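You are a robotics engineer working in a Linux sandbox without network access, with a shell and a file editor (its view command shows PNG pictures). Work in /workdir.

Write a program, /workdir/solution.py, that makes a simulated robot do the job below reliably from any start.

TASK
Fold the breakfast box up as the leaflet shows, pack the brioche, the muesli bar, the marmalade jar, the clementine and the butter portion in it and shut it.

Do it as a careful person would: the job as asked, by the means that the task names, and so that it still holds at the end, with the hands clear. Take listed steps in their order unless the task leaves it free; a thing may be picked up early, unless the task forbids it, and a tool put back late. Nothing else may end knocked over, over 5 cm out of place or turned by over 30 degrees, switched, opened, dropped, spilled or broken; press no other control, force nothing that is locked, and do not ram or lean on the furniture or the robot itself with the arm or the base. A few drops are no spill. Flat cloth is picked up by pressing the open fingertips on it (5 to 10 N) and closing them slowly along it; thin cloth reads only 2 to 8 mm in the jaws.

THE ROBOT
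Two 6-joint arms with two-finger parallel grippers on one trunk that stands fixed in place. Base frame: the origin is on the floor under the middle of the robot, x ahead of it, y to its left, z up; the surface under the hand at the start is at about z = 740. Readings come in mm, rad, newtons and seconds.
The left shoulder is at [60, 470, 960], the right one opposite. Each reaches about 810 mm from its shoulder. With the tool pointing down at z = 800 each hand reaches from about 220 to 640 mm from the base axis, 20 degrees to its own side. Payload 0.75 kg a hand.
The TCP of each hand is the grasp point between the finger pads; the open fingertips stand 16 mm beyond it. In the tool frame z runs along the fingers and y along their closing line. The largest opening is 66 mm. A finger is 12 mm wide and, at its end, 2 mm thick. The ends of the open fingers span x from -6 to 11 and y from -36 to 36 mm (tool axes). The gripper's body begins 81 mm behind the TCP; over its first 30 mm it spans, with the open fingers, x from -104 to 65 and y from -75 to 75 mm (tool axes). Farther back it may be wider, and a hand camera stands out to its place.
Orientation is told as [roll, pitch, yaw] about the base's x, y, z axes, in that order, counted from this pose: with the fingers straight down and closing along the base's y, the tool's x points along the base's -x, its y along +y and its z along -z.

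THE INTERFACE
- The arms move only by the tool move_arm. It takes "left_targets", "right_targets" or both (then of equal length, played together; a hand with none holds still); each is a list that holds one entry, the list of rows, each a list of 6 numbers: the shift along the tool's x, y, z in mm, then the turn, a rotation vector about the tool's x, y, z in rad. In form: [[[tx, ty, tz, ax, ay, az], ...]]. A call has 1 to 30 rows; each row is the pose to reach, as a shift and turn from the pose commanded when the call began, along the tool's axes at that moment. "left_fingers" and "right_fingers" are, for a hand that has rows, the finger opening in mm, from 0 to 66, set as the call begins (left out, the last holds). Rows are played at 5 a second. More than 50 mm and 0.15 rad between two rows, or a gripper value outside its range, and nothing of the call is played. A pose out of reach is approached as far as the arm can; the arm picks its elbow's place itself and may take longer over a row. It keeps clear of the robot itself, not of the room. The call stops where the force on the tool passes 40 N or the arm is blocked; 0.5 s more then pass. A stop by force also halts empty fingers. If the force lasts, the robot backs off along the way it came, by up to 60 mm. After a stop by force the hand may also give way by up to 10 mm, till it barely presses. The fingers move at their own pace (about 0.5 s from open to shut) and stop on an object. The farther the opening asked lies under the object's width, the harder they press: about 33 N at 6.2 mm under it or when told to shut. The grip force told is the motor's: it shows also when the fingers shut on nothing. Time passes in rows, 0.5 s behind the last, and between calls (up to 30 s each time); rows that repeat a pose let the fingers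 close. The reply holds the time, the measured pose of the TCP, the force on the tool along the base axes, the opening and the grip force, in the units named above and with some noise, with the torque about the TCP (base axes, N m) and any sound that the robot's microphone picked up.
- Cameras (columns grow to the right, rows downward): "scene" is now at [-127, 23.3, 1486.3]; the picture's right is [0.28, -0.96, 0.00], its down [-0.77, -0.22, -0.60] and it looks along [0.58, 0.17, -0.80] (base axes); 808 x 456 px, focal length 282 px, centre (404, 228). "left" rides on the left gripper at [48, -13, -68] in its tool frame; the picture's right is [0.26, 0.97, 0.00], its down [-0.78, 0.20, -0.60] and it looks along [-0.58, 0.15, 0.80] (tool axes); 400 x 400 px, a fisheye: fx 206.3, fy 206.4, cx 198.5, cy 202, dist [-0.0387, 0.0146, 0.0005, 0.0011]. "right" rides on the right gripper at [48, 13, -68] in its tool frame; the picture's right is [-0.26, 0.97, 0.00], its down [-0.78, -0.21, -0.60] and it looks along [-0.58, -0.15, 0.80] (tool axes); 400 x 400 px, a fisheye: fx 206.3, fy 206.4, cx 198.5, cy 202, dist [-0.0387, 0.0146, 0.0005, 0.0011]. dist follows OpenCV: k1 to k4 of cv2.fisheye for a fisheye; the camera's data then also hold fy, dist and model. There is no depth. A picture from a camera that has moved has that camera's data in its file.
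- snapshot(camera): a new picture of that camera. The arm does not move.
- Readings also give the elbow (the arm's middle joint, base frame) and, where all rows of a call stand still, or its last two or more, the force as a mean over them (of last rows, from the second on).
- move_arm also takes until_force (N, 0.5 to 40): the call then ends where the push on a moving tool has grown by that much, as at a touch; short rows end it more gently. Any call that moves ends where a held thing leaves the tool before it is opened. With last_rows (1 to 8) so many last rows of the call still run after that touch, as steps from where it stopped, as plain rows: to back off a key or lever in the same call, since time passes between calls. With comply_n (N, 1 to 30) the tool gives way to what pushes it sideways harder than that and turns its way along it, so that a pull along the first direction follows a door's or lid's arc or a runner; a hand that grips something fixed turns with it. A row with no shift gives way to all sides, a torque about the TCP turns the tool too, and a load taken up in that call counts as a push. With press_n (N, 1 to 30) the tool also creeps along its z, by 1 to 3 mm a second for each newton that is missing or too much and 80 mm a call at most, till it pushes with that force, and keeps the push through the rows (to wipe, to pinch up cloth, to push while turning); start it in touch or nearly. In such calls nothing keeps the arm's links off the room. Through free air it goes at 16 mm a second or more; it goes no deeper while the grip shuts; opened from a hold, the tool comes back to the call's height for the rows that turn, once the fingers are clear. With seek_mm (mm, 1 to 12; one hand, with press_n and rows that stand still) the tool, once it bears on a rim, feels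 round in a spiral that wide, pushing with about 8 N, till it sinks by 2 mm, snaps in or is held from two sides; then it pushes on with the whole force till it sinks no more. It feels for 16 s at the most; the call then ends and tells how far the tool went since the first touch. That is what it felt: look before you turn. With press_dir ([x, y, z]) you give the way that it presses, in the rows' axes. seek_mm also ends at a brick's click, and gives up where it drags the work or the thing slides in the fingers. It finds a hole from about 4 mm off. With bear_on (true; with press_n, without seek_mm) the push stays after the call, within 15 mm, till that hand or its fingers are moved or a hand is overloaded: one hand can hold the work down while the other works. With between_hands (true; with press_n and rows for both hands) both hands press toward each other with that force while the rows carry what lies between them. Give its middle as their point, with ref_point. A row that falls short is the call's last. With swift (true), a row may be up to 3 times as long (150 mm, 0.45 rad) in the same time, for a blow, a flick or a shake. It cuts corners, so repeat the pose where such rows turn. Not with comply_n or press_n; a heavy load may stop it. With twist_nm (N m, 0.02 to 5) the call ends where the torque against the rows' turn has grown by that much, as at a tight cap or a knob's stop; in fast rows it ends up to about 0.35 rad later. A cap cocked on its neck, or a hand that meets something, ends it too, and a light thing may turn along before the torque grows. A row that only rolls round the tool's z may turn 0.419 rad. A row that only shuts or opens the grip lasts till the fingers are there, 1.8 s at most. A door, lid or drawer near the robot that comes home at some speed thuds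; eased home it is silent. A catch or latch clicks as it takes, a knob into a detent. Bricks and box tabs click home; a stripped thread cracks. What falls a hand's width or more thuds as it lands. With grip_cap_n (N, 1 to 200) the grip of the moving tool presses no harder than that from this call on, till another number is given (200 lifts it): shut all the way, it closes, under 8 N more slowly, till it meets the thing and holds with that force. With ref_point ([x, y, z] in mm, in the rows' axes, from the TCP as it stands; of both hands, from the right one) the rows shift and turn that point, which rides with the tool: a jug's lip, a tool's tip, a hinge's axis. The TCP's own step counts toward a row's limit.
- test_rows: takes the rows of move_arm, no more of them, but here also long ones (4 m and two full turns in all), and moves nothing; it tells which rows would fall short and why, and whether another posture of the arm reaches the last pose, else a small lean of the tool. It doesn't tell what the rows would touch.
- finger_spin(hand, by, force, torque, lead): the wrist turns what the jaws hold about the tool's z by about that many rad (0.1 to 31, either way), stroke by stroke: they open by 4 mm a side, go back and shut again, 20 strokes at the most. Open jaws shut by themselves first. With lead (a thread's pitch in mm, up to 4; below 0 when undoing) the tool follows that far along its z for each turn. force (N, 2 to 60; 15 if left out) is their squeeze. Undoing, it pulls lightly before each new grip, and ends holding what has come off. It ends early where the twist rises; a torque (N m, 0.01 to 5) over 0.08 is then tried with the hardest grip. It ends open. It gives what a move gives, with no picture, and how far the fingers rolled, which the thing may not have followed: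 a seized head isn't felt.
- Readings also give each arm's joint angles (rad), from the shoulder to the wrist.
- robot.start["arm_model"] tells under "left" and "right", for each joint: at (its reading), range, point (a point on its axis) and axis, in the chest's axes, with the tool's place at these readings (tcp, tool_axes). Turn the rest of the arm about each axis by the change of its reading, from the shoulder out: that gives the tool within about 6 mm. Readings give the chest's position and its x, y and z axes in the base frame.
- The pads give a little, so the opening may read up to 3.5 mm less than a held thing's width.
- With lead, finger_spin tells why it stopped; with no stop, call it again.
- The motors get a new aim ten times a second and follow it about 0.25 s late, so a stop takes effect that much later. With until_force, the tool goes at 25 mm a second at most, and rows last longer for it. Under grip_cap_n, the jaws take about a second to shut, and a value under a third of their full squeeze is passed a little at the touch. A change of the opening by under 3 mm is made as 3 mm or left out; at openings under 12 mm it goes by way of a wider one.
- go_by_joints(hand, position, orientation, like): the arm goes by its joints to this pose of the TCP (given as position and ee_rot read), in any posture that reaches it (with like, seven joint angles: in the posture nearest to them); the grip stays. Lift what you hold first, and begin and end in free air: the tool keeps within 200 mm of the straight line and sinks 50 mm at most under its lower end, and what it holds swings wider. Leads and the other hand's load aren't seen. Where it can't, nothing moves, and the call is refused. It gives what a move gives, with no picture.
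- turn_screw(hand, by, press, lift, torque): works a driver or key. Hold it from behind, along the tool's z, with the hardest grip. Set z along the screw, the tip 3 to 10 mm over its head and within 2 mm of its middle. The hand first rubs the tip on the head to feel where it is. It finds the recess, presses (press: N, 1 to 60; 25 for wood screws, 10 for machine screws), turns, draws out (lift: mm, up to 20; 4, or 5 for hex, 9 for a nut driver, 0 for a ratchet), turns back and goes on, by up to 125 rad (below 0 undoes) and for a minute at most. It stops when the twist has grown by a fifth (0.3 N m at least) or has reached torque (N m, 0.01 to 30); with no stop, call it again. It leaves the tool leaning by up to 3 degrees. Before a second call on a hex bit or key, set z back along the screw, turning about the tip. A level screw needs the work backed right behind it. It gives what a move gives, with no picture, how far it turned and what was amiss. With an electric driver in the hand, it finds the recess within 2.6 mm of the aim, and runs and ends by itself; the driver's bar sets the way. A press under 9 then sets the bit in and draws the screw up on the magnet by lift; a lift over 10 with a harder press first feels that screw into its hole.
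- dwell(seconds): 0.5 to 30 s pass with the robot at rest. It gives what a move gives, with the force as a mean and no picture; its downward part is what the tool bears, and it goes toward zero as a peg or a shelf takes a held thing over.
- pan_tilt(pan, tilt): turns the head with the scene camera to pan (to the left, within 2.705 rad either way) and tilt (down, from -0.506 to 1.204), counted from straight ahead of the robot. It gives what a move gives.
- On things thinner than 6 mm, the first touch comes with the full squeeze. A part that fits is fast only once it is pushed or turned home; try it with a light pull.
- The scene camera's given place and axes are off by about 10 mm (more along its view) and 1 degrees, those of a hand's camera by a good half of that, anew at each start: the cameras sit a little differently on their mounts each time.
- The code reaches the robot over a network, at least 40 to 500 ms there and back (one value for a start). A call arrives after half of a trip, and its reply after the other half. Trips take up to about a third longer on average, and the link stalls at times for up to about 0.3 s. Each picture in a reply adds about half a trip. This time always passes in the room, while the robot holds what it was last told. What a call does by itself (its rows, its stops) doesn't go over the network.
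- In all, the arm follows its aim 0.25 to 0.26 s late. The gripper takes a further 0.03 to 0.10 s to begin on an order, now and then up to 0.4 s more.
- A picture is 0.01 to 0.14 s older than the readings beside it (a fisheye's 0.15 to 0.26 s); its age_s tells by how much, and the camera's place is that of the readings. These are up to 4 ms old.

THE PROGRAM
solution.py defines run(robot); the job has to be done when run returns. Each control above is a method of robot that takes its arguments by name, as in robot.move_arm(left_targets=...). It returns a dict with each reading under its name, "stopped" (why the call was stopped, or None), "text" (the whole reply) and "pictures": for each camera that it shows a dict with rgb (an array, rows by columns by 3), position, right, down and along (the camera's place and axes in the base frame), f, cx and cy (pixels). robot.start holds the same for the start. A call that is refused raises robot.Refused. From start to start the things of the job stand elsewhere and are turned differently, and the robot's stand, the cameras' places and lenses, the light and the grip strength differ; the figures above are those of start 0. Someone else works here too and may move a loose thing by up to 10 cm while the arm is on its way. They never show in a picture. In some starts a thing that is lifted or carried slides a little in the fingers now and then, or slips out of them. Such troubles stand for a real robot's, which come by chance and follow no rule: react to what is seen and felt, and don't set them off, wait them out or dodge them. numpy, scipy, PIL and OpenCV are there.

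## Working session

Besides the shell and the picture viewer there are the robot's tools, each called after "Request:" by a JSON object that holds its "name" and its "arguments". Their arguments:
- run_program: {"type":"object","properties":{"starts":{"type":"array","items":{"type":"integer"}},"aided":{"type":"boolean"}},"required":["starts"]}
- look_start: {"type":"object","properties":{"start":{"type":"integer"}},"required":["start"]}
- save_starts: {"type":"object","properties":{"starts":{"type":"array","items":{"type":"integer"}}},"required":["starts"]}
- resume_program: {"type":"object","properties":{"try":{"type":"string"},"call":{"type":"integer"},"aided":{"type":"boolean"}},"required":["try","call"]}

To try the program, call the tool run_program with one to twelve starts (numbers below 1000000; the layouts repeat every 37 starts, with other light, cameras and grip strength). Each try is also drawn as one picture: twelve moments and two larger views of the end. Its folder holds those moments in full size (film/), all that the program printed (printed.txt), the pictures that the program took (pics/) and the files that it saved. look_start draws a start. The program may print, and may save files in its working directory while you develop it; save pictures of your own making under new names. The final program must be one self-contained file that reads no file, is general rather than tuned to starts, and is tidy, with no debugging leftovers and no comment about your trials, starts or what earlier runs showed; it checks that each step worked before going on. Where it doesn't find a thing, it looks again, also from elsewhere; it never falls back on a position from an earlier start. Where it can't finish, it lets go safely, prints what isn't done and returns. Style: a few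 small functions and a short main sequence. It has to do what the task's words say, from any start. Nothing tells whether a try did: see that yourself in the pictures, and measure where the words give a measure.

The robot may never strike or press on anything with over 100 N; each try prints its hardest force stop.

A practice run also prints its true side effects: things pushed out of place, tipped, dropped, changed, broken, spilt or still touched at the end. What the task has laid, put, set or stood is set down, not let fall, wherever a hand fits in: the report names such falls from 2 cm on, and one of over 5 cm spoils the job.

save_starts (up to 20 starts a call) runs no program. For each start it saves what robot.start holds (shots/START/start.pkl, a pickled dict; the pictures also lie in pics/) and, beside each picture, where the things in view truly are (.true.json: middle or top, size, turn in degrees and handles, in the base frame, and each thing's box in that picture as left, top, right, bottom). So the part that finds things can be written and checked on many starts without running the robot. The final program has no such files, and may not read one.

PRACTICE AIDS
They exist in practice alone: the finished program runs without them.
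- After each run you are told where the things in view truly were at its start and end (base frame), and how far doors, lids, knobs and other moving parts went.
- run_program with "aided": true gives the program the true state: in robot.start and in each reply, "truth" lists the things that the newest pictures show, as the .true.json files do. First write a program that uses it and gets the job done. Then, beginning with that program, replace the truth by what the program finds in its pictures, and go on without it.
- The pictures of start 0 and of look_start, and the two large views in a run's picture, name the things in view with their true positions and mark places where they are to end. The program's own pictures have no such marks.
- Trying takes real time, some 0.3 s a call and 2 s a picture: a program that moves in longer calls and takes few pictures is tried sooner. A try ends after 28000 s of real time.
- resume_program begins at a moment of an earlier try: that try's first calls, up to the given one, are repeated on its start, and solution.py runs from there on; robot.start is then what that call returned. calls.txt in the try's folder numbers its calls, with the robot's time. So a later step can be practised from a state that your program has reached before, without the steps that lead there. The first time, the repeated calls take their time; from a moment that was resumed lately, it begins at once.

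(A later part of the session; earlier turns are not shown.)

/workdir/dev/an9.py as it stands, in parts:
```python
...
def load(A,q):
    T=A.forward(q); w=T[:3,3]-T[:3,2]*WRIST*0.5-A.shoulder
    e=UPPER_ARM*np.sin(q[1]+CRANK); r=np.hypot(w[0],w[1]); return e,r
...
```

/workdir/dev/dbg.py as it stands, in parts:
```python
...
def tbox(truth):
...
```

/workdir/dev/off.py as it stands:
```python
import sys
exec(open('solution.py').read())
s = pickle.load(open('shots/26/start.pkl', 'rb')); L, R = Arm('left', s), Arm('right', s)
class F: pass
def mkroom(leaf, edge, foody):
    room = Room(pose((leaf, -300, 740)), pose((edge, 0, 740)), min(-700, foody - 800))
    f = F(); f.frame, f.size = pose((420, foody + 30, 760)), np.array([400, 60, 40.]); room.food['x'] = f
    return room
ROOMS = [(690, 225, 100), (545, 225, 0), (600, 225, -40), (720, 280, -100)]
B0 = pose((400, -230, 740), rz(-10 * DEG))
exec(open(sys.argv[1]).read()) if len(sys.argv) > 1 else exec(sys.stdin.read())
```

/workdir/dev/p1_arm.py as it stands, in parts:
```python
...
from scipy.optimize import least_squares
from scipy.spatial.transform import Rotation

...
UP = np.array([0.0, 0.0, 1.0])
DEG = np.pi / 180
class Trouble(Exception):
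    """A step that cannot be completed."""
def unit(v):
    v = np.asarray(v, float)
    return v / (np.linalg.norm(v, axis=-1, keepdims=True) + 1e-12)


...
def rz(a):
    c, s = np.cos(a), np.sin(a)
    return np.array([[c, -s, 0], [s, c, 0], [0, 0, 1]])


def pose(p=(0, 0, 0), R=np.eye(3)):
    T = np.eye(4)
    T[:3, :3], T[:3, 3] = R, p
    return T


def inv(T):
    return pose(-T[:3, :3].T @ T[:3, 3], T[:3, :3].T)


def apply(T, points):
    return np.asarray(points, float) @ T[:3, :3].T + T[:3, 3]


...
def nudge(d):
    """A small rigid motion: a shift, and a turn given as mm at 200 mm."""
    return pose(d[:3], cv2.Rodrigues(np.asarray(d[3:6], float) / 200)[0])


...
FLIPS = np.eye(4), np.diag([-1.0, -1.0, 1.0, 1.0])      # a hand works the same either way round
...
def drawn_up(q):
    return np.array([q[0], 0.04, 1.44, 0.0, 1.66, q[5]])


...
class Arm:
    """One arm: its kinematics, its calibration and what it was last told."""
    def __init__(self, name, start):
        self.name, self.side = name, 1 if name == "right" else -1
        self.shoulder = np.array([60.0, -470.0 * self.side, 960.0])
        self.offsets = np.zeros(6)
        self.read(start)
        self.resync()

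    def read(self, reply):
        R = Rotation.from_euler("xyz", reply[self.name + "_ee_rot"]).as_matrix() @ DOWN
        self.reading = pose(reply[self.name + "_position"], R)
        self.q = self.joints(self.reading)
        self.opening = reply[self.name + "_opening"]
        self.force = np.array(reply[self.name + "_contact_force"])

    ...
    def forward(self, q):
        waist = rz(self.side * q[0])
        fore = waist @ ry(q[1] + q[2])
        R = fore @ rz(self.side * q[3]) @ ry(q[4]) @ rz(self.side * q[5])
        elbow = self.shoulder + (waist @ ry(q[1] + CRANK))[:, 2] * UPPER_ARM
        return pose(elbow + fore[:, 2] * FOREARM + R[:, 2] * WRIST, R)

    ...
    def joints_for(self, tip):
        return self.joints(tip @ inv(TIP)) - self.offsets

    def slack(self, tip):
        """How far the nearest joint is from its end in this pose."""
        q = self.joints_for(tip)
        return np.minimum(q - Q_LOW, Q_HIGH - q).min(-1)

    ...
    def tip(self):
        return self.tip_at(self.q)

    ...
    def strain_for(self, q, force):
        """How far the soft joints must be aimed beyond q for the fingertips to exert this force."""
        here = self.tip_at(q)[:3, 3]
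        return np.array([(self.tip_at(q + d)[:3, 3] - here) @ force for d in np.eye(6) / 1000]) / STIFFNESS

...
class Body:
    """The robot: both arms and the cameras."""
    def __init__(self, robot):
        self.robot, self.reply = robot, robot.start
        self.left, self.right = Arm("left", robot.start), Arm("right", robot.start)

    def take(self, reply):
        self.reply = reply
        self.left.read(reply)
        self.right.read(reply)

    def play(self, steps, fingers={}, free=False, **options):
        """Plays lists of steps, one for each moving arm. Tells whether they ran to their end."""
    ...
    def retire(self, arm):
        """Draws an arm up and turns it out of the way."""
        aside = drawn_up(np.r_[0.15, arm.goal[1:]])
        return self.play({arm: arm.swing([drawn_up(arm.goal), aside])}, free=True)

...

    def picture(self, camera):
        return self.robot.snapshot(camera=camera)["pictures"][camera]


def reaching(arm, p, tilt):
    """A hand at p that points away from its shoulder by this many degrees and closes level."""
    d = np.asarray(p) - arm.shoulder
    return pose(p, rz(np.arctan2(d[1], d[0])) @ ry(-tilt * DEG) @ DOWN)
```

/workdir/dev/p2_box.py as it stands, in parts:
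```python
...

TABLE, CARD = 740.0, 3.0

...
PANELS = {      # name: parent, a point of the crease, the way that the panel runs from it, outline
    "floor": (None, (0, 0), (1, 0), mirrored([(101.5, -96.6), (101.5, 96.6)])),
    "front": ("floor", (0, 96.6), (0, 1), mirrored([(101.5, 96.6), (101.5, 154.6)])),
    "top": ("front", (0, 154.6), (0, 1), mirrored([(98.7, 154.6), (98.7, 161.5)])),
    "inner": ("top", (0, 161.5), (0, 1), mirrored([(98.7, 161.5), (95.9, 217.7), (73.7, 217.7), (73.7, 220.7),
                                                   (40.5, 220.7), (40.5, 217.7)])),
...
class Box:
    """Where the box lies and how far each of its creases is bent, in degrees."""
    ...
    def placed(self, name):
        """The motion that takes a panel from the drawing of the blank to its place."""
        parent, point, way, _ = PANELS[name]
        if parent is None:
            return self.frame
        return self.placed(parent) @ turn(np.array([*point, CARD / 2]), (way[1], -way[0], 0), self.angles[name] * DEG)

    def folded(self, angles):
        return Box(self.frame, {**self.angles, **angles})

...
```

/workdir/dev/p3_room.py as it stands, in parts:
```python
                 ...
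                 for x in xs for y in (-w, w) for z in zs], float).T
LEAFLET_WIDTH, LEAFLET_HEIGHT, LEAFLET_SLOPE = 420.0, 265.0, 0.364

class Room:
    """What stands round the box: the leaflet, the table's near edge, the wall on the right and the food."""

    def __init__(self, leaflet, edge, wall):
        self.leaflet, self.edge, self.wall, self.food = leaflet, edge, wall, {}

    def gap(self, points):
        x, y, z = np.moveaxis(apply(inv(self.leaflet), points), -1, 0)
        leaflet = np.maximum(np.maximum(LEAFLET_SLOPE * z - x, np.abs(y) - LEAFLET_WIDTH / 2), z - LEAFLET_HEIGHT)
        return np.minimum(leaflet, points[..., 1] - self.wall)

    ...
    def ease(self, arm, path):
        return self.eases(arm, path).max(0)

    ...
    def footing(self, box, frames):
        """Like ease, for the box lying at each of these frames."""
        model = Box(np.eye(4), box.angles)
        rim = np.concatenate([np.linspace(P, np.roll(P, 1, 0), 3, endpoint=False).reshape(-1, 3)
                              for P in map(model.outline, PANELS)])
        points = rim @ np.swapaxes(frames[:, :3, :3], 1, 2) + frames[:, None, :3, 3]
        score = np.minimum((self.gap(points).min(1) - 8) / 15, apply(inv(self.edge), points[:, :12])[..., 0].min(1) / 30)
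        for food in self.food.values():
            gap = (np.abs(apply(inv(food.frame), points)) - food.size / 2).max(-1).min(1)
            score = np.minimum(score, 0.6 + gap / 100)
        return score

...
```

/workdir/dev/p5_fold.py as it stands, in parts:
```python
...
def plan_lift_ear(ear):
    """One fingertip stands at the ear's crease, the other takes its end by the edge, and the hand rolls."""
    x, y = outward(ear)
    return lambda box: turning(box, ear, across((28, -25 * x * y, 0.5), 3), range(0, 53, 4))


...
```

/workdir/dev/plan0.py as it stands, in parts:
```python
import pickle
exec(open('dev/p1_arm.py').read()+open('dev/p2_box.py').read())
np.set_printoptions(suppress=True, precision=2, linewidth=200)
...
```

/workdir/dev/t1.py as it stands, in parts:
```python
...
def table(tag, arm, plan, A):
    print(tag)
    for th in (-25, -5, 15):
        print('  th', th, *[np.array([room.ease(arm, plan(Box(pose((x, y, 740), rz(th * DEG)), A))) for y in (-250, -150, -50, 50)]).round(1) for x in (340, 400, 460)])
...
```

View /workdir/view/m.png

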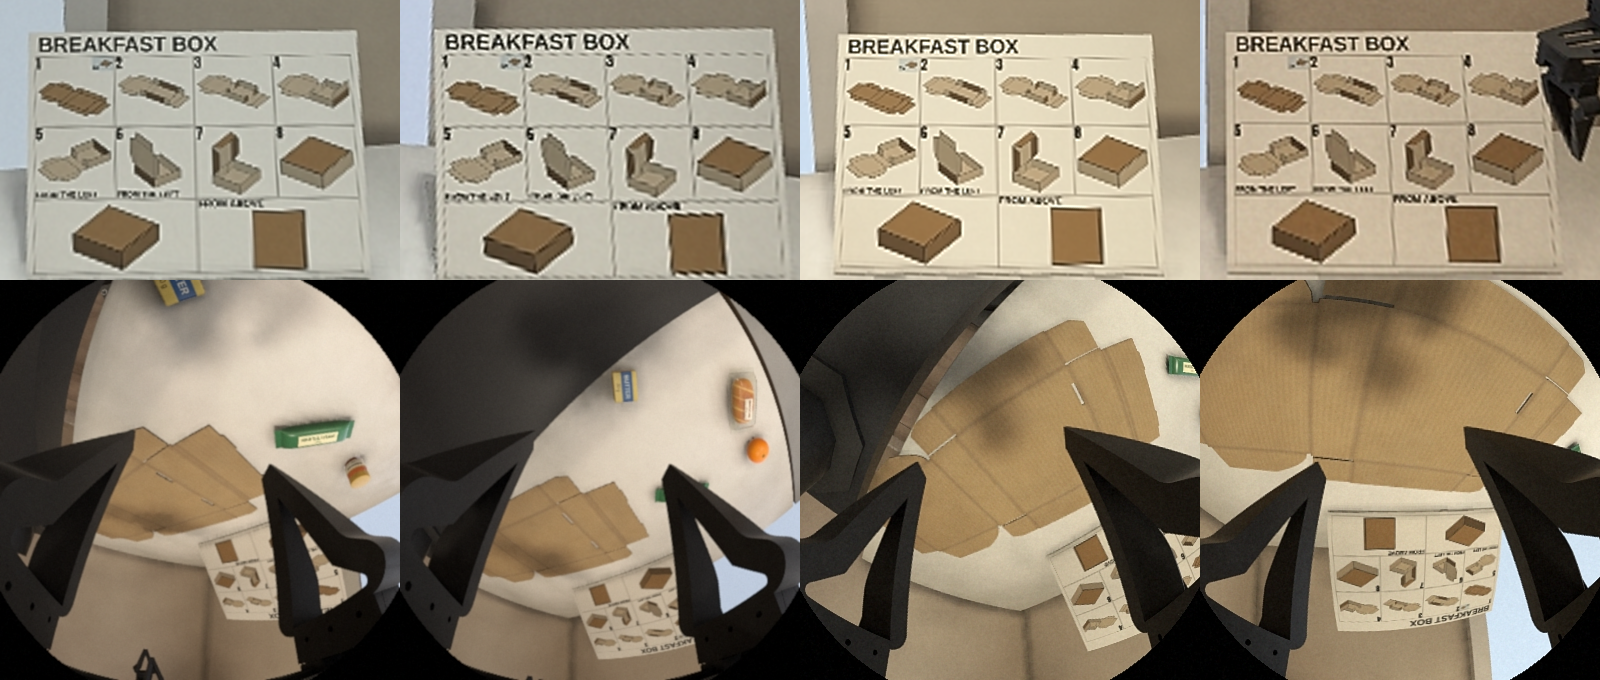

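```bash
cd /workdir; cat > dev/p4_see.py <<'E'


# ---------------------------------------------------------------- seeing

MOUNTS = {name: pose((47.8, 13.3 * s, -68), Rotation.from_matrix(
    [[-0.256 * s, -0.776, -0.5765], [0.967, -0.205 * s, -0.153 * s], [0, -0.5965, 0.8027]]).as_matrix())
    for name, s in (("left", -1), ("right", 1))}
FINGER_EDGES = (((8.8, 3.4, 13.7), (16.1, 18.9, -22.8), 14), ((-21.5, 5.5, -39.6), (-2.7, 0.4, 12.0), 18),
                ((2.8, 0.0, 16.0), (7.0, 0.1, 16.1), 3))


class View:
    """A picture and the pose of its camera."""

    def __init__(self, picture, frame=None):
        self.lens, self.frame = picture, frame
        if frame is None:
            axes = np.transpose([picture["right"], picture["down"], picture["along"]])
            self.frame = pose(picture["position"], Rotation.from_matrix(axes).as_matrix())
        self.rgb = cv2.GaussianBlur(np.asarray(picture["rgb"], np.float32), (0, 0), 0.7)
        self.tone = np.log(self.rgb + 12)
        self.brown = self.tone[..., 0] - self.tone[..., 2]

    def project(self, points, frame=None):
        frame, lens = self.frame if frame is None else frame, self.lens
        c = (points - frame[:3, 3]) @ frame[:3, :3]
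        scale = 1 / np.maximum(c[..., 2], 1)
        if "dist" in lens:
            r = np.hypot(c[..., 0], c[..., 1]) + 1e-9
            angle = np.arctan2(r, c[..., 2])
            scale = angle * np.polyval([*lens["dist"][::-1], 1], angle ** 2) / r
        return c[..., :2] * scale[..., None] * (lens["f"], lens.get("fy", lens["f"])) + (lens["cx"], lens["cy"])

    def profiles(self, points, outs, reach, frame=None):
        """Lines of pixels across edges, a quarter pixel apart: their places, their colours and their directions."""
        at = self.project(points, frame)
        normals = unit(self.project(points + outs, frame) - at)
        pixels = at[:, None] + normals[:, None] * np.arange(-reach - 2, reach + 2.1, 0.25)[:, None]
        return pixels, sample(self.rgb, pixels), normals


def sample(image, pixels):
    """The values of an image at an array of pixels; 0 outside it."""
    flat = pixels.reshape(-1, 2).astype(np.float32)
    block = np.resize(flat, (len(flat) // 4096 + 1, 4096, 2))
    values = cv2.remap(image, block, None, cv2.INTER_LINEAR)
    return values.reshape(-1, *image.shape[2:])[:len(flat)].reshape(pixels.shape[:-1] + image.shape[2:])


def grid(*axes):
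    return np.stack(np.meshgrid(*axes, indexing="ij"), -1).reshape(-1, len(axes)).astype(float)


def lying(places):
    """Frames on the table for places given as x, y and degrees."""
    x, y, a = np.moveaxis(np.asarray(places, float), -1, 0)
    c, s, o = np.cos(a * DEG), np.sin(a * DEG), 0 * a
    return np.moveaxis([[c, -s, o, x], [s, c, o, y], [o, o, o + 1, o + TABLE], [o, o, o, o + 1]], (0, 1), (-2, -1))


def place_of(frame):
    return np.r_[frame[:2, 3], np.arctan2(frame[1, 0], frame[0, 0]) / DEG]


def spread(places, points):
    frames = lying(places)
    return points @ np.swapaxes(frames[:, :3, :3], 1, 2) + frames[:, None, :3, 3]


def search(score, middle, span, step, rounds=3):
    """The parameters with the best score, on ever finer grids."""
    middle, span, step = (np.array(v, float) for v in (middle, span, step))
    for _ in range(rounds):
        trials = middle + grid(*(np.arange(-n, n + 1) for n in np.round(span / step))) * step
        scores = np.concatenate([score(part) for part in np.array_split(trials, len(trials) // 2000 + 1)])
        middle, span, step = trials[scores.argmax()], np.minimum(span, step), step / 3
    return middle, scores.max()


def strongest(strength, pixels, least):
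    """For each profile the pixel of its strongest edge, and whether that is a clear one."""
    best = strength.argmax(1)
    clear = (strength.max(1) > least) & (best > 0) & (best < strength.shape[1] - 1)
    return pixels[np.arange(len(best)), best + 8], clear


def finger_points(opening):
    """Points on the fingers' edges in the tool's axes, and the directions of these edges."""
    lines = [(np.linspace(a, b, n) + (0, opening / 2, 0))[::s] * (1, s, 1) for s in (-1, 1) for a, b, n in FINGER_EDGES]
    return np.concatenate(lines), np.concatenate([unit(np.gradient(line, axis=0)) for line in lines])


def match_fingers(view, mount, opening, reach):
    points, along = finger_points(opening)
    pixels, colours, normals = view.profiles(points, unit(np.cross(along, points - mount[:3, 3])), reach, mount)
    grey = colours.mean(-1)
    found, clear = strongest((grey[:, 16:] - grey[:, :-16]) * (grey[:, :-16] < 110), pixels, 15)
    return points[clear], found[clear], normals[clear]


def rim_points():
    """Points along the edges of all panels: the panel's number, the point, the way out of the panel, the edge's way."""
    rows = []
    for number, (*_, outline) in enumerate(PANELS.values()):
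        corners = np.c_[outline, np.full(len(outline), CARD / 2)]
        for a, b in zip(corners, np.roll(corners, 1, 0)):
            out, n = np.cross(unit(b - a), UP), int(np.linalg.norm(b - a) / 5)
            out *= np.sign(out @ (a - corners.mean(0)))
            rows += [(number, a + (b - a) * t, out, unit(b - a)) for t in (np.arange(n) + 0.5) / max(n, 1)]
    return [np.array(column) for column in zip(*rows)]


RIM_PANEL, RIM_POINT, RIM_OUT, RIM_ALONG = rim_points()
HULLS = [ConvexHull(outline).equations for *_, outline in PANELS.values()]


def carried(frames, vectors, shift=1):
    return np.einsum("nij,nj->ni", frames[:, :3, :3], vectors) + shift * frames[:, :3, 3]


def first_hit(frames, eye, points):
    """How far along each line of sight the first panel is met, the point being at 1."""
    nearest = np.full(len(points), np.inf)
    for frame, hull in zip(frames, HULLS):
        start, rays = apply(inv(frame), eye), (points - eye) @ frame[:3, :3]
        for z in (0.3, CARD - 0.3):
            t = (z - start[2]) / (rays[:, 2] + 1e-9)
            inside = ((start[:2] + rays[:, :2] * t[:, None]) @ hull[:, :2].T + hull[:, 2]).max(1) < 0
            nearest = np.where(inside & (t > 0), np.minimum(nearest, t), nearest)
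    return nearest


def silhouette(box, view):
    """The points of the box's outline in a view: their panels, their places in these, their places, the ways out."""
    frames, eye = box.frames(), view.frame[:3, 3]
    own = frames[RIM_PANEL]
    middles = carried(own, RIM_POINT)
    outs = unit(np.cross(middles - eye, carried(own, RIM_ALONG, 0)))
    outs *= np.sign((outs * carried(own, RIM_OUT, 0)).sum(1, keepdims=True))
    local = RIM_POINT + UP * CARD / 2 * np.sign((outs * own[:, :3, 2]).sum(1, keepdims=True))
    points = carried(own, local)
    pixel = np.linalg.norm(points - eye, axis=1, keepdims=True) / view.lens["f"]
    free = np.all([np.isinf(first_hit(frames, eye, points + outs * d)) for d in (0.5, 4.5, 4.5 + 2 * pixel)], 0)
    return RIM_PANEL[free], local[free], points[free], outs[free]


def match_card(view, box, reach):
    """Finds the box's outline, where brown card meets something paler, within so many pixels of where it should be."""
    panels, local, points, outs = silhouette(box, view)
    pixels, colours, normals = view.profiles(points, outs, reach)
    total, blue = colours.sum(-1), colours[..., 2]
    brown = (colours[..., 0] - blue) / (total + 10)
    leaving = (brown[:, :-16] - brown[:, 16:] > 0.06) & (total[:, 16:] > 120)
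    found, clear = strongest((blue[:, 12:-4] - blue[:, 4:-12]) * leaving, pixels, 6)
    return panels[clear], local[clear], found[clear], normals[clear]


def misfit(view, frame, points, found, normals):
    return ((view.project(points, frame) - found) * normals).sum(1)


def solve(errors, x, spreads, scale):
    """Robust least squares in pixels; each parameter is expected within its spread of 0."""
    for _ in range(4):
        r = errors(x)
        J = np.array([(errors(x + d) - r) * 100 for d in np.eye(len(x)) / 100]).T
        weights = 1 / (scale ** 2 + r ** 2)
        x = x - np.linalg.solve(J.T * weights @ J + np.diag(spreads ** -2.0), J.T * weights @ r + x / spreads ** 2)
    return x


def find_blank(view):
    """The frame of the flat blank in a view of the whole table, and how well it stands out."""
    *_, points, outs = silhouette(Box(np.eye(4)), View(view.lens, pose((0, 0, 800))))
    brown = cv2.GaussianBlur(view.brown, (0, 0), 2)

    def score(places):
        inner, outer = (sample(brown, view.project(spread(places, (points + d * outs)[::6]))) for d in (-14, 14))
        return np.clip(inner - outer, -0.3, 0.3).mean(1)
    place, best = search(score, (430, -120, 0), (250, 450, 180), (22, 22, 6))
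    return lying(place), best


def find_leaflet(view):
    """The frame at the foot of the leaflet, from its ten brown drawings."""
    def on_sheet(*rows):
        return np.array([(s * 0.5, y, s * 0.866) for s, ys in rows for y in ys])
    columns = (-154, -51, 51, 154)
    drawings = on_sheet((50, (-120, -102, -84, 84, 102, 120)), (146, columns), (233, columns))
    gaps = on_sheet((50, (-185, -20, 20, 185)), (100, columns), (192, columns), (280, columns))
    brown = cv2.GaussianBlur(view.brown, (0, 0), 2)

    def score(places):
        inner, outer = (sample(brown, view.project(spread(places, points))) for points in (drawings, gaps))
        paper = np.median(outer, 1, keepdims=True)
        return np.minimum(inner - paper, 0.4).mean(1) - np.abs(outer - paper).mean(1)
    return lying(search(score, (700, -150, 0), (250, 600, 30), (20, 20, 6))[0])


def find_table(view):
    """The frame at the near right corner of the table."""
    depth, width = TABLE_SIZE
    sides = [((150, width, 0), (depth - 30, width, 0), (0, 1, 0)), ((150, 0, 0), (depth - 30, 0, 0), (0, -1, 0)),
             ((depth, 30, 0), (depth, width - 30, 0), (1.5, 0, 0))]
    tone = cv2.GaussianBlur(view.tone, (0, 0), 1.5)

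    def score(places):
        inner, outer = (sample(tone, view.project(spread(places, np.concatenate(
            [np.linspace(a, b, 16) + d * np.array(out) for a, b, out in sides])))) for d in (-14, 10))
        return np.sqrt(np.minimum(np.abs(inner - outer).max(-1), 0.4)).mean(1)
    return lying(search(score, (200, -850, 0), (170, 350, 16), (17, 14, 2))[0])


def find_mount(arm, shots):
    """Roughly how far a hand's camera sits off its place, from the fingers in its pictures."""
    def score(shifts):
        total, mount = 0, MOUNTS[arm.name]
        for view, _, opening in shots:
            points, along = finger_points(opening)
            outs = unit(np.cross(along, points - mount[:3, 3]))
            inner, outer = (sample(view.tone, view.project(points + d * outs - shifts[:, None], mount)) for d in (-1, 1))
            total = total + np.clip((outer - inner).mean(-1), -0.5, 0.6).mean(1)
        return total
    return search(score, (0, 0, 0), (15, 15, 15), (1.5, 1.5, 1.5), 2)[0]


def calibrate(scene, blank, shots):
    """Fits the blank, the head camera and each arm's joint offsets and camera to the outlines of card and fingers."""
    given = scene.frame

    def adopt(x):
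        scene.frame = given @ nudge(x[3:9])
        for arm, part in zip(shots, x[9:].reshape(-1, 12)):
            arm.offsets, mount = part[:6] / 200, MOUNTS[arm.name]
            arm.mount = pose(mount[:3, 3] + part[6:9], nudge(part[6:])[:3, :3] @ mount[:3, :3])
            for view, q, _ in shots[arm]:
                view.frame = arm.forward(q + arm.offsets) @ arm.mount
        return Box(lying(place_of(blank) + x[:3]))

    def errors(x):
        frame = adopt(x).frame
        return np.concatenate([misfit(view, None, apply(frame, local), *rest) for view, (_, local, *rest) in cards] +
                              [misfit(view, arm.mount, *match) for arm, view, match in fingers])

    views = [scene] + [shot[0] for arm in shots for shot in shots[arm]]
    x = np.concatenate([np.zeros(9)] + [np.r_[np.zeros(6), find_mount(arm, shots[arm]), 0, 0, 0] for arm in shots])
    spreads = np.array([20, 20, 2, 10, 10, 15, 3, 3, 3] + [4, 3, 3, 9, 9, 9, 5, 5, 5, 1.5, 1.5, 1.5] * len(shots))
    for reach in (45, 35, 25, 16, 10, 6, 4, 3, 3):
        box = adopt(x)
        cards = [(view, match_card(view, box, min(reach, 8) if view is scene else reach)) for view in views]
        fingers = [(arm, view, match_fingers(view, arm.mount, opening, min(reach - 1, 6)))
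                   for arm in shots for view, _, opening in shots[arm]]
        x = solve(errors, x, spreads / 3, reach / 6)
    box = adopt(x)
    return box, [(np.abs(misfit(view, None, apply(box.frame, local), *rest)) < 1).sum() for view, (_, local, *rest) in cards]
E
python - <<'E'
s=open('dev/p1_arm.py').read()
s=s.replace("from scipy.spatial.transform","from scipy.spatial import ConvexHull\nfrom scipy.spatial.transform")
s=s.replace("self.offsets = np.zeros(6)","self.offsets, self.mount = np.zeros(6), MOUNTS[name]")
open('dev/p1_arm.py','w').write(s)
s=open('dev/p2_box.py').read()
s=s.replace("TABLE, CARD = 740.0, 3.0","TABLE, TABLE_SIZE, CARD = 740.0, (710.0, 1220.0), 3.0")
s=s.replace("    def folded(self","    def frames(self):\n        return np.array([self.placed(name) for name in PANELS])\n\n    def folded(self")
open('dev/p2_box.py','w').write(s)
E
sed -i 's#dev/p3_room.py#dev/p3_room.py dev/p4_see.py#' mk; ./mk dev/e44.py; cat > dev/t_cal.py <<'E'
for s in (3,7,11,16,22,29,36,26):
    l=pickle.load(open(f'runs/088_start{s}/log.pkl','rb')); t=time.time()
    sc=View(l['scene']); B,q=find_blank(sc); t1=time.time()-t
    shots={a:[(View(v['pic']),v['q'],v['o']) for v in l['views'] if v['h']==a.name] for a in (L,R)}
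    box,n=calibrate(sc,B,shots)
    print(s,'q%.2f'%q,place_of(B)-place_of(tbox(l['truth'])),place_of(box.frame)-place_of(tbox(l['truth'])),np.array(n),'leaf',place_of(find_leaflet(sc)).round(),'tab',place_of(find_table(sc)).round(),'%.0f %.0fs'%(t1,time.time()-t))
    print('   ',(L.offsets*1000).round(),(R.offsets*1000).round())
E
python dev/off.py dev/t_cal.py
```

```text
3 q0.24 [-11.8   0.2   1.1] [-5.1 -2.7 -0.3] [261 171 135 154 206 184 212] leaf [ 664. -250.   -2.] tab [ 202. -884.   -1.] 0 3s
    [ 14.  -5.   5. -22. -11.  37.] [ -5.  -7.   6.  -5.  20. -55.]
7 q0.24 [ 19.6 -17.3   0.6] [ 0.1 -2.8 -0.4] [280 255 192 186 190 179 251] leaf [ 716. -261.    1.] tab [ 334. -866.    6.] 0 2s
    [ 14.  -1.  -3. -13. -26.  48.] [-6. -2. -0. -7.  8. 19.]
11 q0.29 [-7.4  2.9  1.2] [ 0.8  1.4 -0.1] [327 227 225 199 258 206 253] leaf [ 629. -141.   -1.] tab [ 223. -766.    5.] 0 2s
    [ 19.   4.  -8. -51.  -0.  47.] [-9. -2. -4. 31.  6. 50.]
16 q0.27 [16.  -9.5  0.5] [-4.1  0.2 -0. ] [275 196 205 190 217 188 201] leaf [ 616. -106.   12.] tab [ 236. -729.    5.] 0 2s
    [  5.  -3.  -3.  -8.  20. -87.] [ -2.  -5.   4.  11.  15. -18.]
22 q0.26 [-1.6 -6.4  1.4] [ 2.8 -0.1 -0.1] [250 236 178 208 221 179 236] leaf [ 636. -312.   -3.] tab [ 228. -960.    4.] 0 2s
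    [  5.   2.  -1. -17. -16. -64.] [  4.   0.  -2. -10. -14. -12.]
29 q0.29 [ 12.6 -12.8   0.7] [2.  1.6 0.5] [328 316 191 208 258 207 261] leaf [ 653. -161.    0.] tab [ 243. -869.    4.] 0 2s
    [  5.   5.  -9. -22.  16. -54.] [ 15.  -1.  -2. -25. -16.  -1.]
36 q0.28 [26.5  3.8 -0.3] [-1.5 -1.7 -0.1] [326 304 180 214 238 206 257] leaf [ 656. -461.    1.] tab [  172. -1009.    -4.] 0 2s
    [ 25.   8. -12. -55. -21.  28.] [  2.   2.  -7. -16.  18. -57.]
26 q0.23 [11.9  1.8 -0.7] [-3.3  2.8  0.1] [260 203 188 178 195 194 203] leaf [ 696. -123.   17.] tab [ 285. -735.    5.] 0 3s
    [ 14.   1.   3. -53.  14. -44.] [  3.   2. -10.  17.  18.   6.]
```

```bash
cd /workdir; sed -i 's#spreads / 3, reach / 6#spreads, reach / 6#' dev/p4_see.py; ./mk dev/e44.py; cat > dev/t_cal2.py <<'E'
_solve=solve
def solve(errors,x,spreads,scale):
    global LAST
    x=_solve(errors,x,spreads,scale); r=errors(x); J=np.array([(errors(x + d) - r) * 100 for d in np.eye(len(x)) / 100]).T
    LAST=(x,r,np.sqrt(np.diag(np.linalg.inv(J.T/(scale**2+r*r)@J+np.diag(spreads**-2.))))); return x
for s in (3,7,11,16,22,29,36,26):
    l=pickle.load(open(f'runs/088_start{s}/log.pkl','rb'))
    sc=View(l['scene']); B,q=find_blank(sc)
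    shots={a:[(View(v['pic']),v['q'],v['o']) for v in l['views'] if v['h']==a.name] for a in (L,R)}
    box,n=calibrate(sc,B,shots)
    res=[misfit(v,None,apply(box.frame,m[1]),*m[2:]) for v in [sc]+[x[0] for a in shots for x in shots[a]] for m in [match_card(v,box,3)]]
    print(s,place_of(box.frame)-place_of(tbox(l['truth'])),(L.offsets*1000).round(),(R.offsets*1000).round(),np.array([np.median(r)*100 for r in res]).astype(int),np.array([np.median(abs(r))*100 for r in res]).astype(int))
print(LAST[0],LAST[2],sep='\n')
E
python dev/off.py dev/t_cal2.py
```

```text
3 [-5.4 -2.4 -0.3] [ 16.  -8.  11. -22. -16.  38.] [ -4.  -8.   7.  -5.  20. -55.] [0 0 0 0 0 0 0] [ 0 24 24 24 24 24  0]
7 [-0.  -3.2 -0.4] [ 15.   0.  -5. -13. -25.  47.] [-6. -3.  1. -7.  8. 20.] [0 0 0 0 0 0 0] [24 24 24 24 24 24 24]
11 [ 0.9  1.2 -0.1] [ 19.   6. -10. -52.   1.  47.] [-9. -2. -4. 31.  6. 51.] [0 0 0 0 0 0 0] [24  0 24 24 24 24 24]
16 [-4.8 -0.3 -0.1] [  6.  -3.  -3.  -8.  20. -86.] [ -3.  -9.   7.  11.  14. -17.] [0 0 0 0 0 0 0] [24  0 24 24 24 24 24]
22 [ 3.1 -0.6 -0.2] [  5.   5.  -4. -17. -15. -68.] [  2.   1.  -3. -10. -13. -10.] [0 0 0 0 0 0 0] [24 24 24 24 24 24 24]
29 [2.  1.4 0.5] [  5.   6. -11. -22.  16. -55.] [ 15.  -2.  -2. -25. -16.  -0.] [0 0 0 0 0 0 0] [24 24 24 24 24 24 24]
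36 [-1.4 -3.1 -0.3] [ 25.  16. -26. -55. -13.  27.] [ -2.   1.  -7. -16.  18. -57.] [0 0 0 0 0 0 0] [24  0 24 24 24 24 24]
26 [-2.9  3.6  0.1] [ 13.  -1.   7. -53.  11. -46.] [  4.   6. -14.  17.  19.   6.] [0 0 0 0 0 0 0] [24 24 24 24 24 24 24]
[-14.7   1.8   0.9   7.6  -8.2  20.1  -5.   -1.   -3.1   2.6  -0.2   1.4 -10.6   2.3  -9.2  -1.6   1.5   1.1  -1.9  -0.1  -1.    0.8   1.2  -2.9   3.3   3.9   1.1   3.5  -2.3  -6.8  -0.8   0.    1.5]
[0.4 0.6 0.1 2.1 1.7 0.8 0.3 0.5 0.2 0.2 0.4 0.6 0.1 0.4 0.3 0.  0.1 0.1 0.1 0.1 0.2 0.2 0.4 0.5 0.1 0.2 0.2 0.1 0.1 0.1 0.1 0.1 0.2]
```

```bash
cd /workdir; python - <<'E'
s=open('dev/p4_see.py').read()
s=s.replace('''    best = strength.argmax(1)
    clear = (strength.max(1) > least) & (best > 0) & (best < strength.shape[1] - 1)
    return pixels[np.arange(len(best)), best + 8], clear
''','''    best, most = strength.argmax(1), strength.max(1)
    near = np.abs(np.arange(strength.shape[1]) - best[:, None]) < 8
    weights = near * np.maximum(strength - 0.7 * most[:, None], 1e-6)
    found = (pixels[:, 8:-8] * weights[..., None]).sum(1) / weights.sum(1, keepdims=True)
    return found, (most > least) & (best > 1) & (best < strength.shape[1] - 2)
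''')
s=s.replace('''    def profiles(self, points, outs, reach, frame=None):''','''    def profiles(self, points, outs, reach, frame=None):''')
open('dev/p4_see.py','w').write(s)
E
./mk dev/e44.py; python dev/off.py dev/t_cal2.py | head -8; cat > /tmp/o.py <<'E'
l=pickle.load(open(f'runs/088_start3/log.pkl','rb'))
sc=View(l['scene']); B,q=find_blank(sc)
shots={a:[(View(v['pic']),v['q'],v['o']) for v in l['views'] if v['h']==a.name] for a in (L,R)}
box,n=calibrate(sc,B,shots); ims=[]
for v in (shots[L][0][0],shots[R][0][0],shots[R][1][0],shots[R][2][0]):
    _,loc,f,nn=match_card(v,box,3); a=v.project(apply(box.frame,loc)); im=cv2.resize(v.lens['rgb'],None,fx=2,fy=2,interpolation=cv2.INTER_CUBIC)
    for p,q in zip(a,f): cv2.line(im,tuple((p*2+.5).astype(int)),tuple(((p+15*(q-p))*2+.5).astype(int)),(255,0,0))
    ims.append(im[:560])
cv2.imwrite('view/m.png',np.vstack([np.hstack(ims[:2]),np.hstack(ims[2:])])[...,::-1])
E
python dev/off.py /tmp/o.py
```

```text
3 [-5.5 -2.3 -0.3] [ 16.  -8.  13. -22. -17.  37.] [ -4.  -8.   7.  -5.  20. -55.] [ 0 -5  4 -3 -2  0 -1] [ 6  9 12  9 10  8  7]
7 [-0.  -3.2 -0.4] [ 14.   1.  -5. -13. -26.  46.] [-6. -4.  2. -7.  8. 20.] [ 0 -4  5 -1 -4  0  3] [ 6  8 12  9 12 10 10]
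11 [ 0.8  0.8 -0.2] [ 20.   6. -11. -52.   1.  48.] [-10.  -3.  -3.  31.   6.  51.] [ 0 -1  0  4  1  0 -3] [ 7  8 11 10 10 11 12]
16 [-4.7 -0.2 -0. ] [  6.  -2.  -4.  -8.  21. -86.] [ -3.  -8.   6.  11.  15. -18.] [ 0  3  1  0  4 -9 14] [ 7  9 13 12 12 15 17]
22 [ 3.1 -0.8 -0.2] [  5.   5.  -5. -17. -15. -68.] [  2.   0.  -2. -10. -14. -10.] [ 0 -1 -1  0  3 -6 -2] [ 7  8  7  7  8 14 11]
29 [2.  1.  0.4] [  5.   7. -13. -22.  17. -55.] [ 14.  -2.  -1. -26. -17.   0.] [ 0  1 -1 -5  0  3 -1] [ 7  7  8  9 10 11  8]
36 [-1.4 -3.1 -0.2] [ 25.  17. -26. -55. -12.  26.] [ -1.   1.  -6. -16.  18. -57.] [ 0  0 -1 -3  3 -3  5] [ 6  7  9  7  9 16 10]
26 [-2.7  3.3  0.1] [ 13.   1.   4. -53.  13. -47.] [  3.   5. -13.  17.  19.   5.] [-1  4 -6 11 -7 -2  1] [ 7 12 17 16 14 11 11]
```

View /workdir/view/m.png

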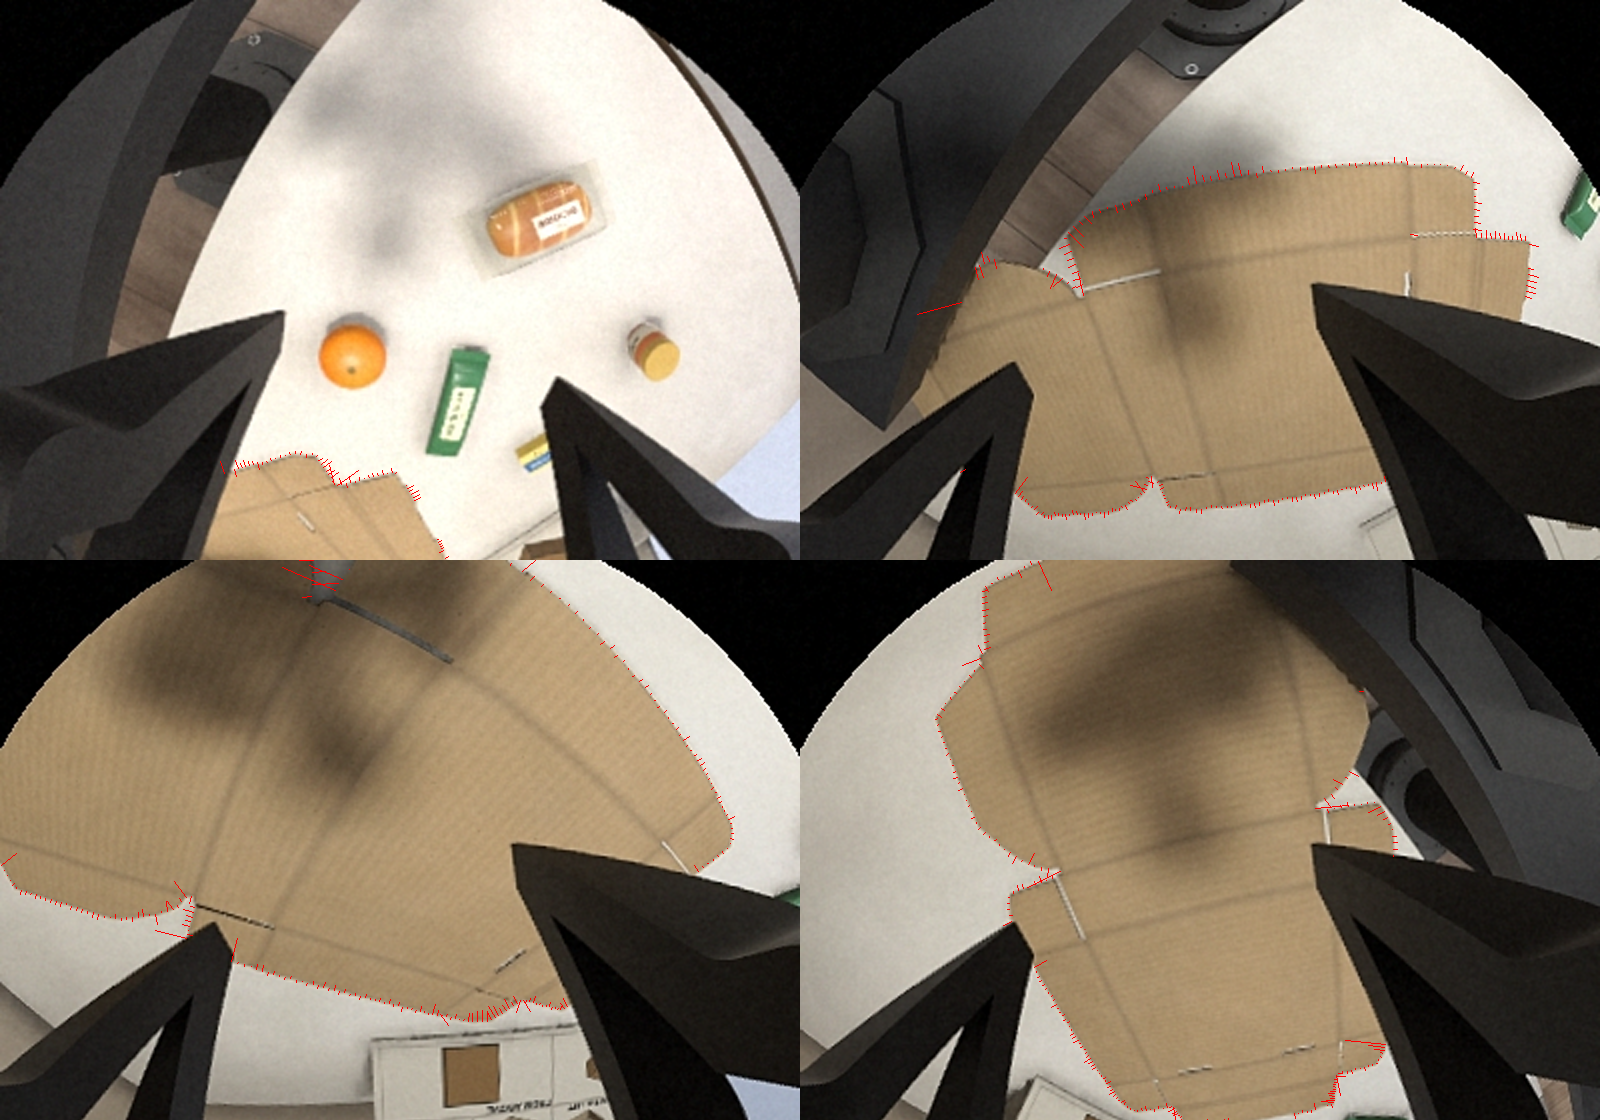

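```bash
cd /workdir; cat > dev/p8_job.py <<'E'


# ---------------------------------------------------------------- the job

def outlooks(arm, target):
    """Varied poses of a hand, well above the table, from which its camera sees the target."""
    way = (target - arm.shoulder)[:2]
    far = np.clip(np.linalg.norm(way) - 30, 420, 610)
    for radius, swing, height, tilt, roll in ((280, 0, 290, (far - 400) / 7, 0), (far - 40, 14, 200, 20, -85),
                                              (far, 0, 110, 25, -20), (far - 40, -12, 200, 20, 60), (far, 0, 230, 45, 145)):
        p = arm.shoulder[:2] + radius * rz(swing * DEG)[:2, :2] @ unit(way)
        yield reaching(arm, (min(p[0], 460), p[1], TABLE + height), tilt) @ pose(R=rz(-roll * DEG))


class Job:
    """The robot and what it knows of the room and the box."""

    def __init__(self, robot):
        self.body, self.room, self.box, self.head = Body(robot), None, None, None

    def view(self, arm=None):
        if arm is None:
            return View(self.body.picture("scene"), self.head)
        self.body.wait(0.5)
        return View(self.body.picture(arm.name), arm.forward(arm.q + arm.offsets) @ arm.mount)

    def survey(self):
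        body = self.body
        body.play({arm: arm.swing([drawn_up(arm.goal), drawn_up(np.eye(6)[0] * 0.15)]) for arm in body.arms}, free=True)
        for pan in (-0.1, -0.5, 0.3):
            body.robot.pan_tilt(pan=pan, tilt=0.85)
            body.wait(0.5)
            scene = self.view()
            blank, clearness = find_blank(scene)
            if clearness > 0.12:
                break
        else:
            raise Trouble("the blank is not to be seen")
        shots = {arm: [] for arm in body.arms}
        for arm in body.arms:
            for T in outlooks(arm, apply(blank, (0, 40, 0))):
                body.play({arm: arm.swing([arm.joints_for(T)])}, {arm: 66}, True)
                shots[arm].append((self.view(arm), arm.q, arm.opening))
            body.retire(arm)
        self.box, counts = calibrate(scene, blank, shots); self.shots = shots; self.scene = scene
        self.head, self.room = scene.frame, Room(find_leaflet(scene), find_table(scene))
E
python - <<'E'
s=open('dev/p1_arm.py').read()
s=s.replace('''        self.left, self.right = Arm("left", robot.start), Arm("right", robot.start)''','''        self.arms = self.left, self.right = Arm("left", robot.start), Arm("right", robot.start)''')
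s=s.replace('''    def picture(self''','''    def wait(self, seconds):
        self.take(self.robot.dwell(seconds=seconds))

    def picture(self''')
open('dev/p1_arm.py','w').write(s)
s=open('dev/p3_room.py').read()
s=s.replace('''the leaflet, the table's near edge, the wall on the right and the food''','''the leaflet, the table with the wall on its right, and the food''')
s=s.replace('''leaflet, edge, wall):
        self.leaflet, self.edge, self.wall, self.food = leaflet, edge, wall, {}''','''leaflet, table):
        self.leaflet, self.table, self.food = leaflet, table, {}''')
s=s.replace("points[..., 1] - self.wall","apply(inv(self.table), points)[..., 1]").replace("inv(self.edge)","inv(self.table)").replace("265.0, 0.364","270.0, 0.45")
open('dev/p3_room.py','w').write(s)
s=open('dev/off.py').read()
s=s.replace("pose((edge, 0, 740)), min(-700, foody - 800))","pose((edge, min(-700, foody - 800), 740)))")
open('dev/off.py','w').write(s)
E
cat > dev/aid.py <<'E'

import time
SIZES = {'brioche': (115, 52, 34), 'muesli bar': (115, 33, 18), 'marmalade jar': (40, 40, 40), 'clementine': (52, 52, 38), 'butter portion': (44, 32, 16)}
class TF:
    def __init__(s, t): s.frame, s.size = pose(t['centre'], rz(t['yaw'] * DEG)), np.array(SIZES[t['name']], float)
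_best = Room.best_frame
def _best2(self, box, tasks):
    t = time.time(); F = _best(self, box, tasks); B = Box(F, box.angles)
    print('frame', place_of(F).round(), 'foot %.1f' % self.footing(box, F[None])[0], [float(round(max(self.ease(a, p(B)) for p in ps), 1)) for a, *ps in tasks], '%.0fs' % (time.time() - t))
    return F
Room.best_frame = _best2
def adopt(arm, T, force):
    T = T @ max(FLIPS, key=lambda f: (T @ f)[:3, 0] @ arm.tip[:3, 0])
    q = arm.joints_for(T); arm.rows([(q, arm.strain_for(q, force))]); return T
E
sed -i 's#dev/dbg.py#dev/p8_job.py dev/dbg.py#' mk; ./mk dev/e44.py; cat > dev/t_lay.py <<'E'
import glob
def room_of(s):
    tr=json.load(open(glob.glob(f'shots/{s}/pics/*scene.true.json')[0])); tr=tr['things'] if isinstance(tr,dict) else tr
    sc=View(pickle.load(open(f'shots/{s}/start.pkl','rb'))['pictures']['scene']); B=tbox(tr)
    Bs,q=find_blank(sc); sc.frame=B@inv(Bs)@sc.frame
    room=Room(find_leaflet(sc),find_table(sc)); room.food={t['name']:TF(t) for t in tr if t['name'] in SIZES}
    return room,B,place_of(Bs)-place_of(B),q
E
cat dev/t_lay.py > /tmp/o.py; cat >> /tmp/o.py <<'E'
for s in range(37):
    room,B,e,q=room_of(s); box=Box(B)
    print(s,place_of(B).round(),'%.0f %.2f'%(abs(e).max(),q),place_of(room.leaflet).round(),place_of(room.table).round(),len(room.food),'%.1f'%min(a.slack(T) for a in (L,R) for T in outlooks(a,apply(B,(0,40,0)))),np.array([room.ease(R,plan_lift_ear(n)(box)) for n in PANELS if n.endswith(' ear')]))
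E
python dev/off.py /tmp/o.py | sed 's/\. / /g; s/\.\]/]/g; s/  */ /g'
```

```text
0 [ 353 -138 -30] 21 0.19 [ 609 -210 -9] [ 160 -859 -1] 5 0.2 [-0.6 1.5 -0.3 -1.5]
1 [ 452 -145 -11] 24 0.26 [667 -86 17] [ 287 -827 6] 5 0.2 [-1.1 -1.5 1.2 2.2]
2 [ 338 -170 1] 14 0.22 [ 696 -197 -1] [ 102 -834 -6] 5 0.2 [ 0.2 1.4 -1.5 -1.5]
3 [ 427 -372 -35] 12 0.24 [ 651 -248 -10] [ 179 -883 -2] 5 0.2 [-0.5 1.9 0.4 0.4]
4 [ 487 -150 11] 37 0.25 [ 676 -250 5] [ 89 -824 2] 5 0.2 [-1.5 -1.5 2.5 2.7]
5 [ 334 -258 1] 14 0.20 [ 618 -350 -2] [ 143 -957 -3] 5 0.2 [ 2.1 2.3 -1.5 -1.5]
6 [ 347 -245 -42] 14 0.17 [ 547 -370 0] [ 38 -920 -5] 5 0.2 [-0.9 2 -0.1 -1.3]
7 [ 435 -220 14] 22 0.24 [909 454 -1] [ 257 -890 8] 5 0.2 [-1 -0.3 2.3 2.3]
8 [ 417 -275 -7] 11 0.28 [ 642 -268 1] [ 113 -923 -7] 5 0.2 [0.4 1.2 1.3 1.4]
9 [ 331 -234 -30] 23 0.17 [ 536 -319 -5] [ 92 -901 0] 5 0.2 [-0.3 2.3 -0.5 -1.5]
10 [ 264 -195 -15] 179 0.14 [604 230 12] [ 7 -1052 -1] 5 0.2 [ 1.8 2.3 -4.2 -4 ]
11 [418 -91 -10] 7 0.29 [ 480 -110 -3] [ 81 -558 -15] 5 0.2 [-7.3 -6.8 0.4 1.8]
12 [323 -70 6] 16 0.21 [724 357 1] [ 58 -752 1] 5 0.2 [-1 -0.9 -1.5 -1.5]
13 [ 427 -178 0] 18 0.29 [ 676 -217 1] [ 47 -822 -4] 5 0.2 [-1 -0.8 1.7 2.1]
14 [ 383 -285 18] 8 0.28 [ 629 -237 -8] [ 168 -934 -1] 5 0.2 [ 2 0.1 -1.5 1.7]
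15 [ 354 -222 -28] 6 0.18 [ 564 -190 7] [ 72 -867 -2] 5 0.2 [-0.1 2.2 -0.5 -1.5]
16 [409 -96 -19] 16 0.27 [478 -43 1] [ 126 -733 4] 5 0.2 [-8.7 -5 -0.6 0.1]
17 [ 360 -182 -11] 10 0.23 [ 618 -212 -5] [ 189 -831 -1] 5 0.2 [-0.1 1.4 -0.2 -1.5]
18 [ 370 -246 -24] 14 0.21 [ 533 -361 -9] [ 58 -895 -4] 5 0.2 [-0.9 1.7 -0 -1.5]
19 [342 -70 11] 17 0.25 [ 598 -301 7] [ 245 -838 3] 5 0.2 [-1 -1.5 -1.5 -1.3]
20 [ 454 -276 21] 44 0.22 [ 720 -188 1] [ 319 -911 5] 5 0.2 [0.2 0.3 2.6 2.6]
21 [ 407 -193 -2] 30 0.26 [ 624 -150 1] [ 55 -796 -4] 5 0.2 [-1 0.4 1.3 1.7]
22 [ 380 -331 -14] 4 0.25 [ 651 -308 5] [ 228 -951 3] 5 0.2 [ 2.1 2.2 0.7 -1.2]
23 [ 326 -124 -10] 179 0.17 [522 177 7] [ 232 -1136 6] 5 0.2 [-1 1.1 -1.5 -1.5]
24 [406 -31 -23] 26 0.23 [716 -61 10] [ 287 -573 -11] 5 0.3 [-1.1 -1.5 -1 -0.4]
25 [ 379 -175 12] 10 0.28 [453 -1 -7] [ 38 -800 -3] 5 0.2 [-6.4 -5.8 -1 1.2]
26 [ 423 -117 -12] 2 0.24 [442 328 -29] [ 147 -624 -9] 5 0.2 [-3.9 -1.5 0.8 1.8]
27 [ 444 -135 -29] 15 0.23 [ 520 -157 -32] [ 45 -834 4] 5 0.2 [-6.1 -6.4 -1 1.4]
28 [ 388 -158 -19] 10 0.23 [ 691 -159 6] [ 121 -833 2] 5 0.2 [-1 0.7 0.1 -1.2]
29 [ 432 -232 -9] 15 0.29 [ 662 -170 -1] [ 183 -866 1] 5 0.2 [-1 0.5 1.3 1.7]
30 [ 364 -286 -28] 35 0.19 [ 667 -241 -6] [ 109 -903 -7] 5 0.2 [ 2 2.4 -0.2 -1.5]
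31 [ 419 -119 18] 16 0.27 [447 306 -29] [ 264 -733 2] 5 0.2 [-5.1 -2.2 0.9 2.7]
32 [ 416 -218 -25] 16 0.21 [ 656 -281 14] [ 281 -923 7] 5 0.2 [-1 1.1 0.2 0.1]
33 [ 360 -122 7] 11 0.27 [ 453 -241 1] [ 221 -800 4] 5 0.2 [-4.4 -5.6 -1.5 -0.3]
34 [ 371 -163 15] 7 0.26 [482 183 9] [ 21 -808 -1] 5 0.2 [-1 0.3 -1.5 0.8]
35 [ 432 -177 16] 19 0.29 [ 627 -274 8] [ 140 -845 4] 5 0.2 [-1 -1.5 2 2.5]
36 [ 425 -339 -3] 29 0.28 [ 691 -470 6] [ 215 -1026 -3] 5 0.2 [1.3 1.5 1.6 1.5]
```

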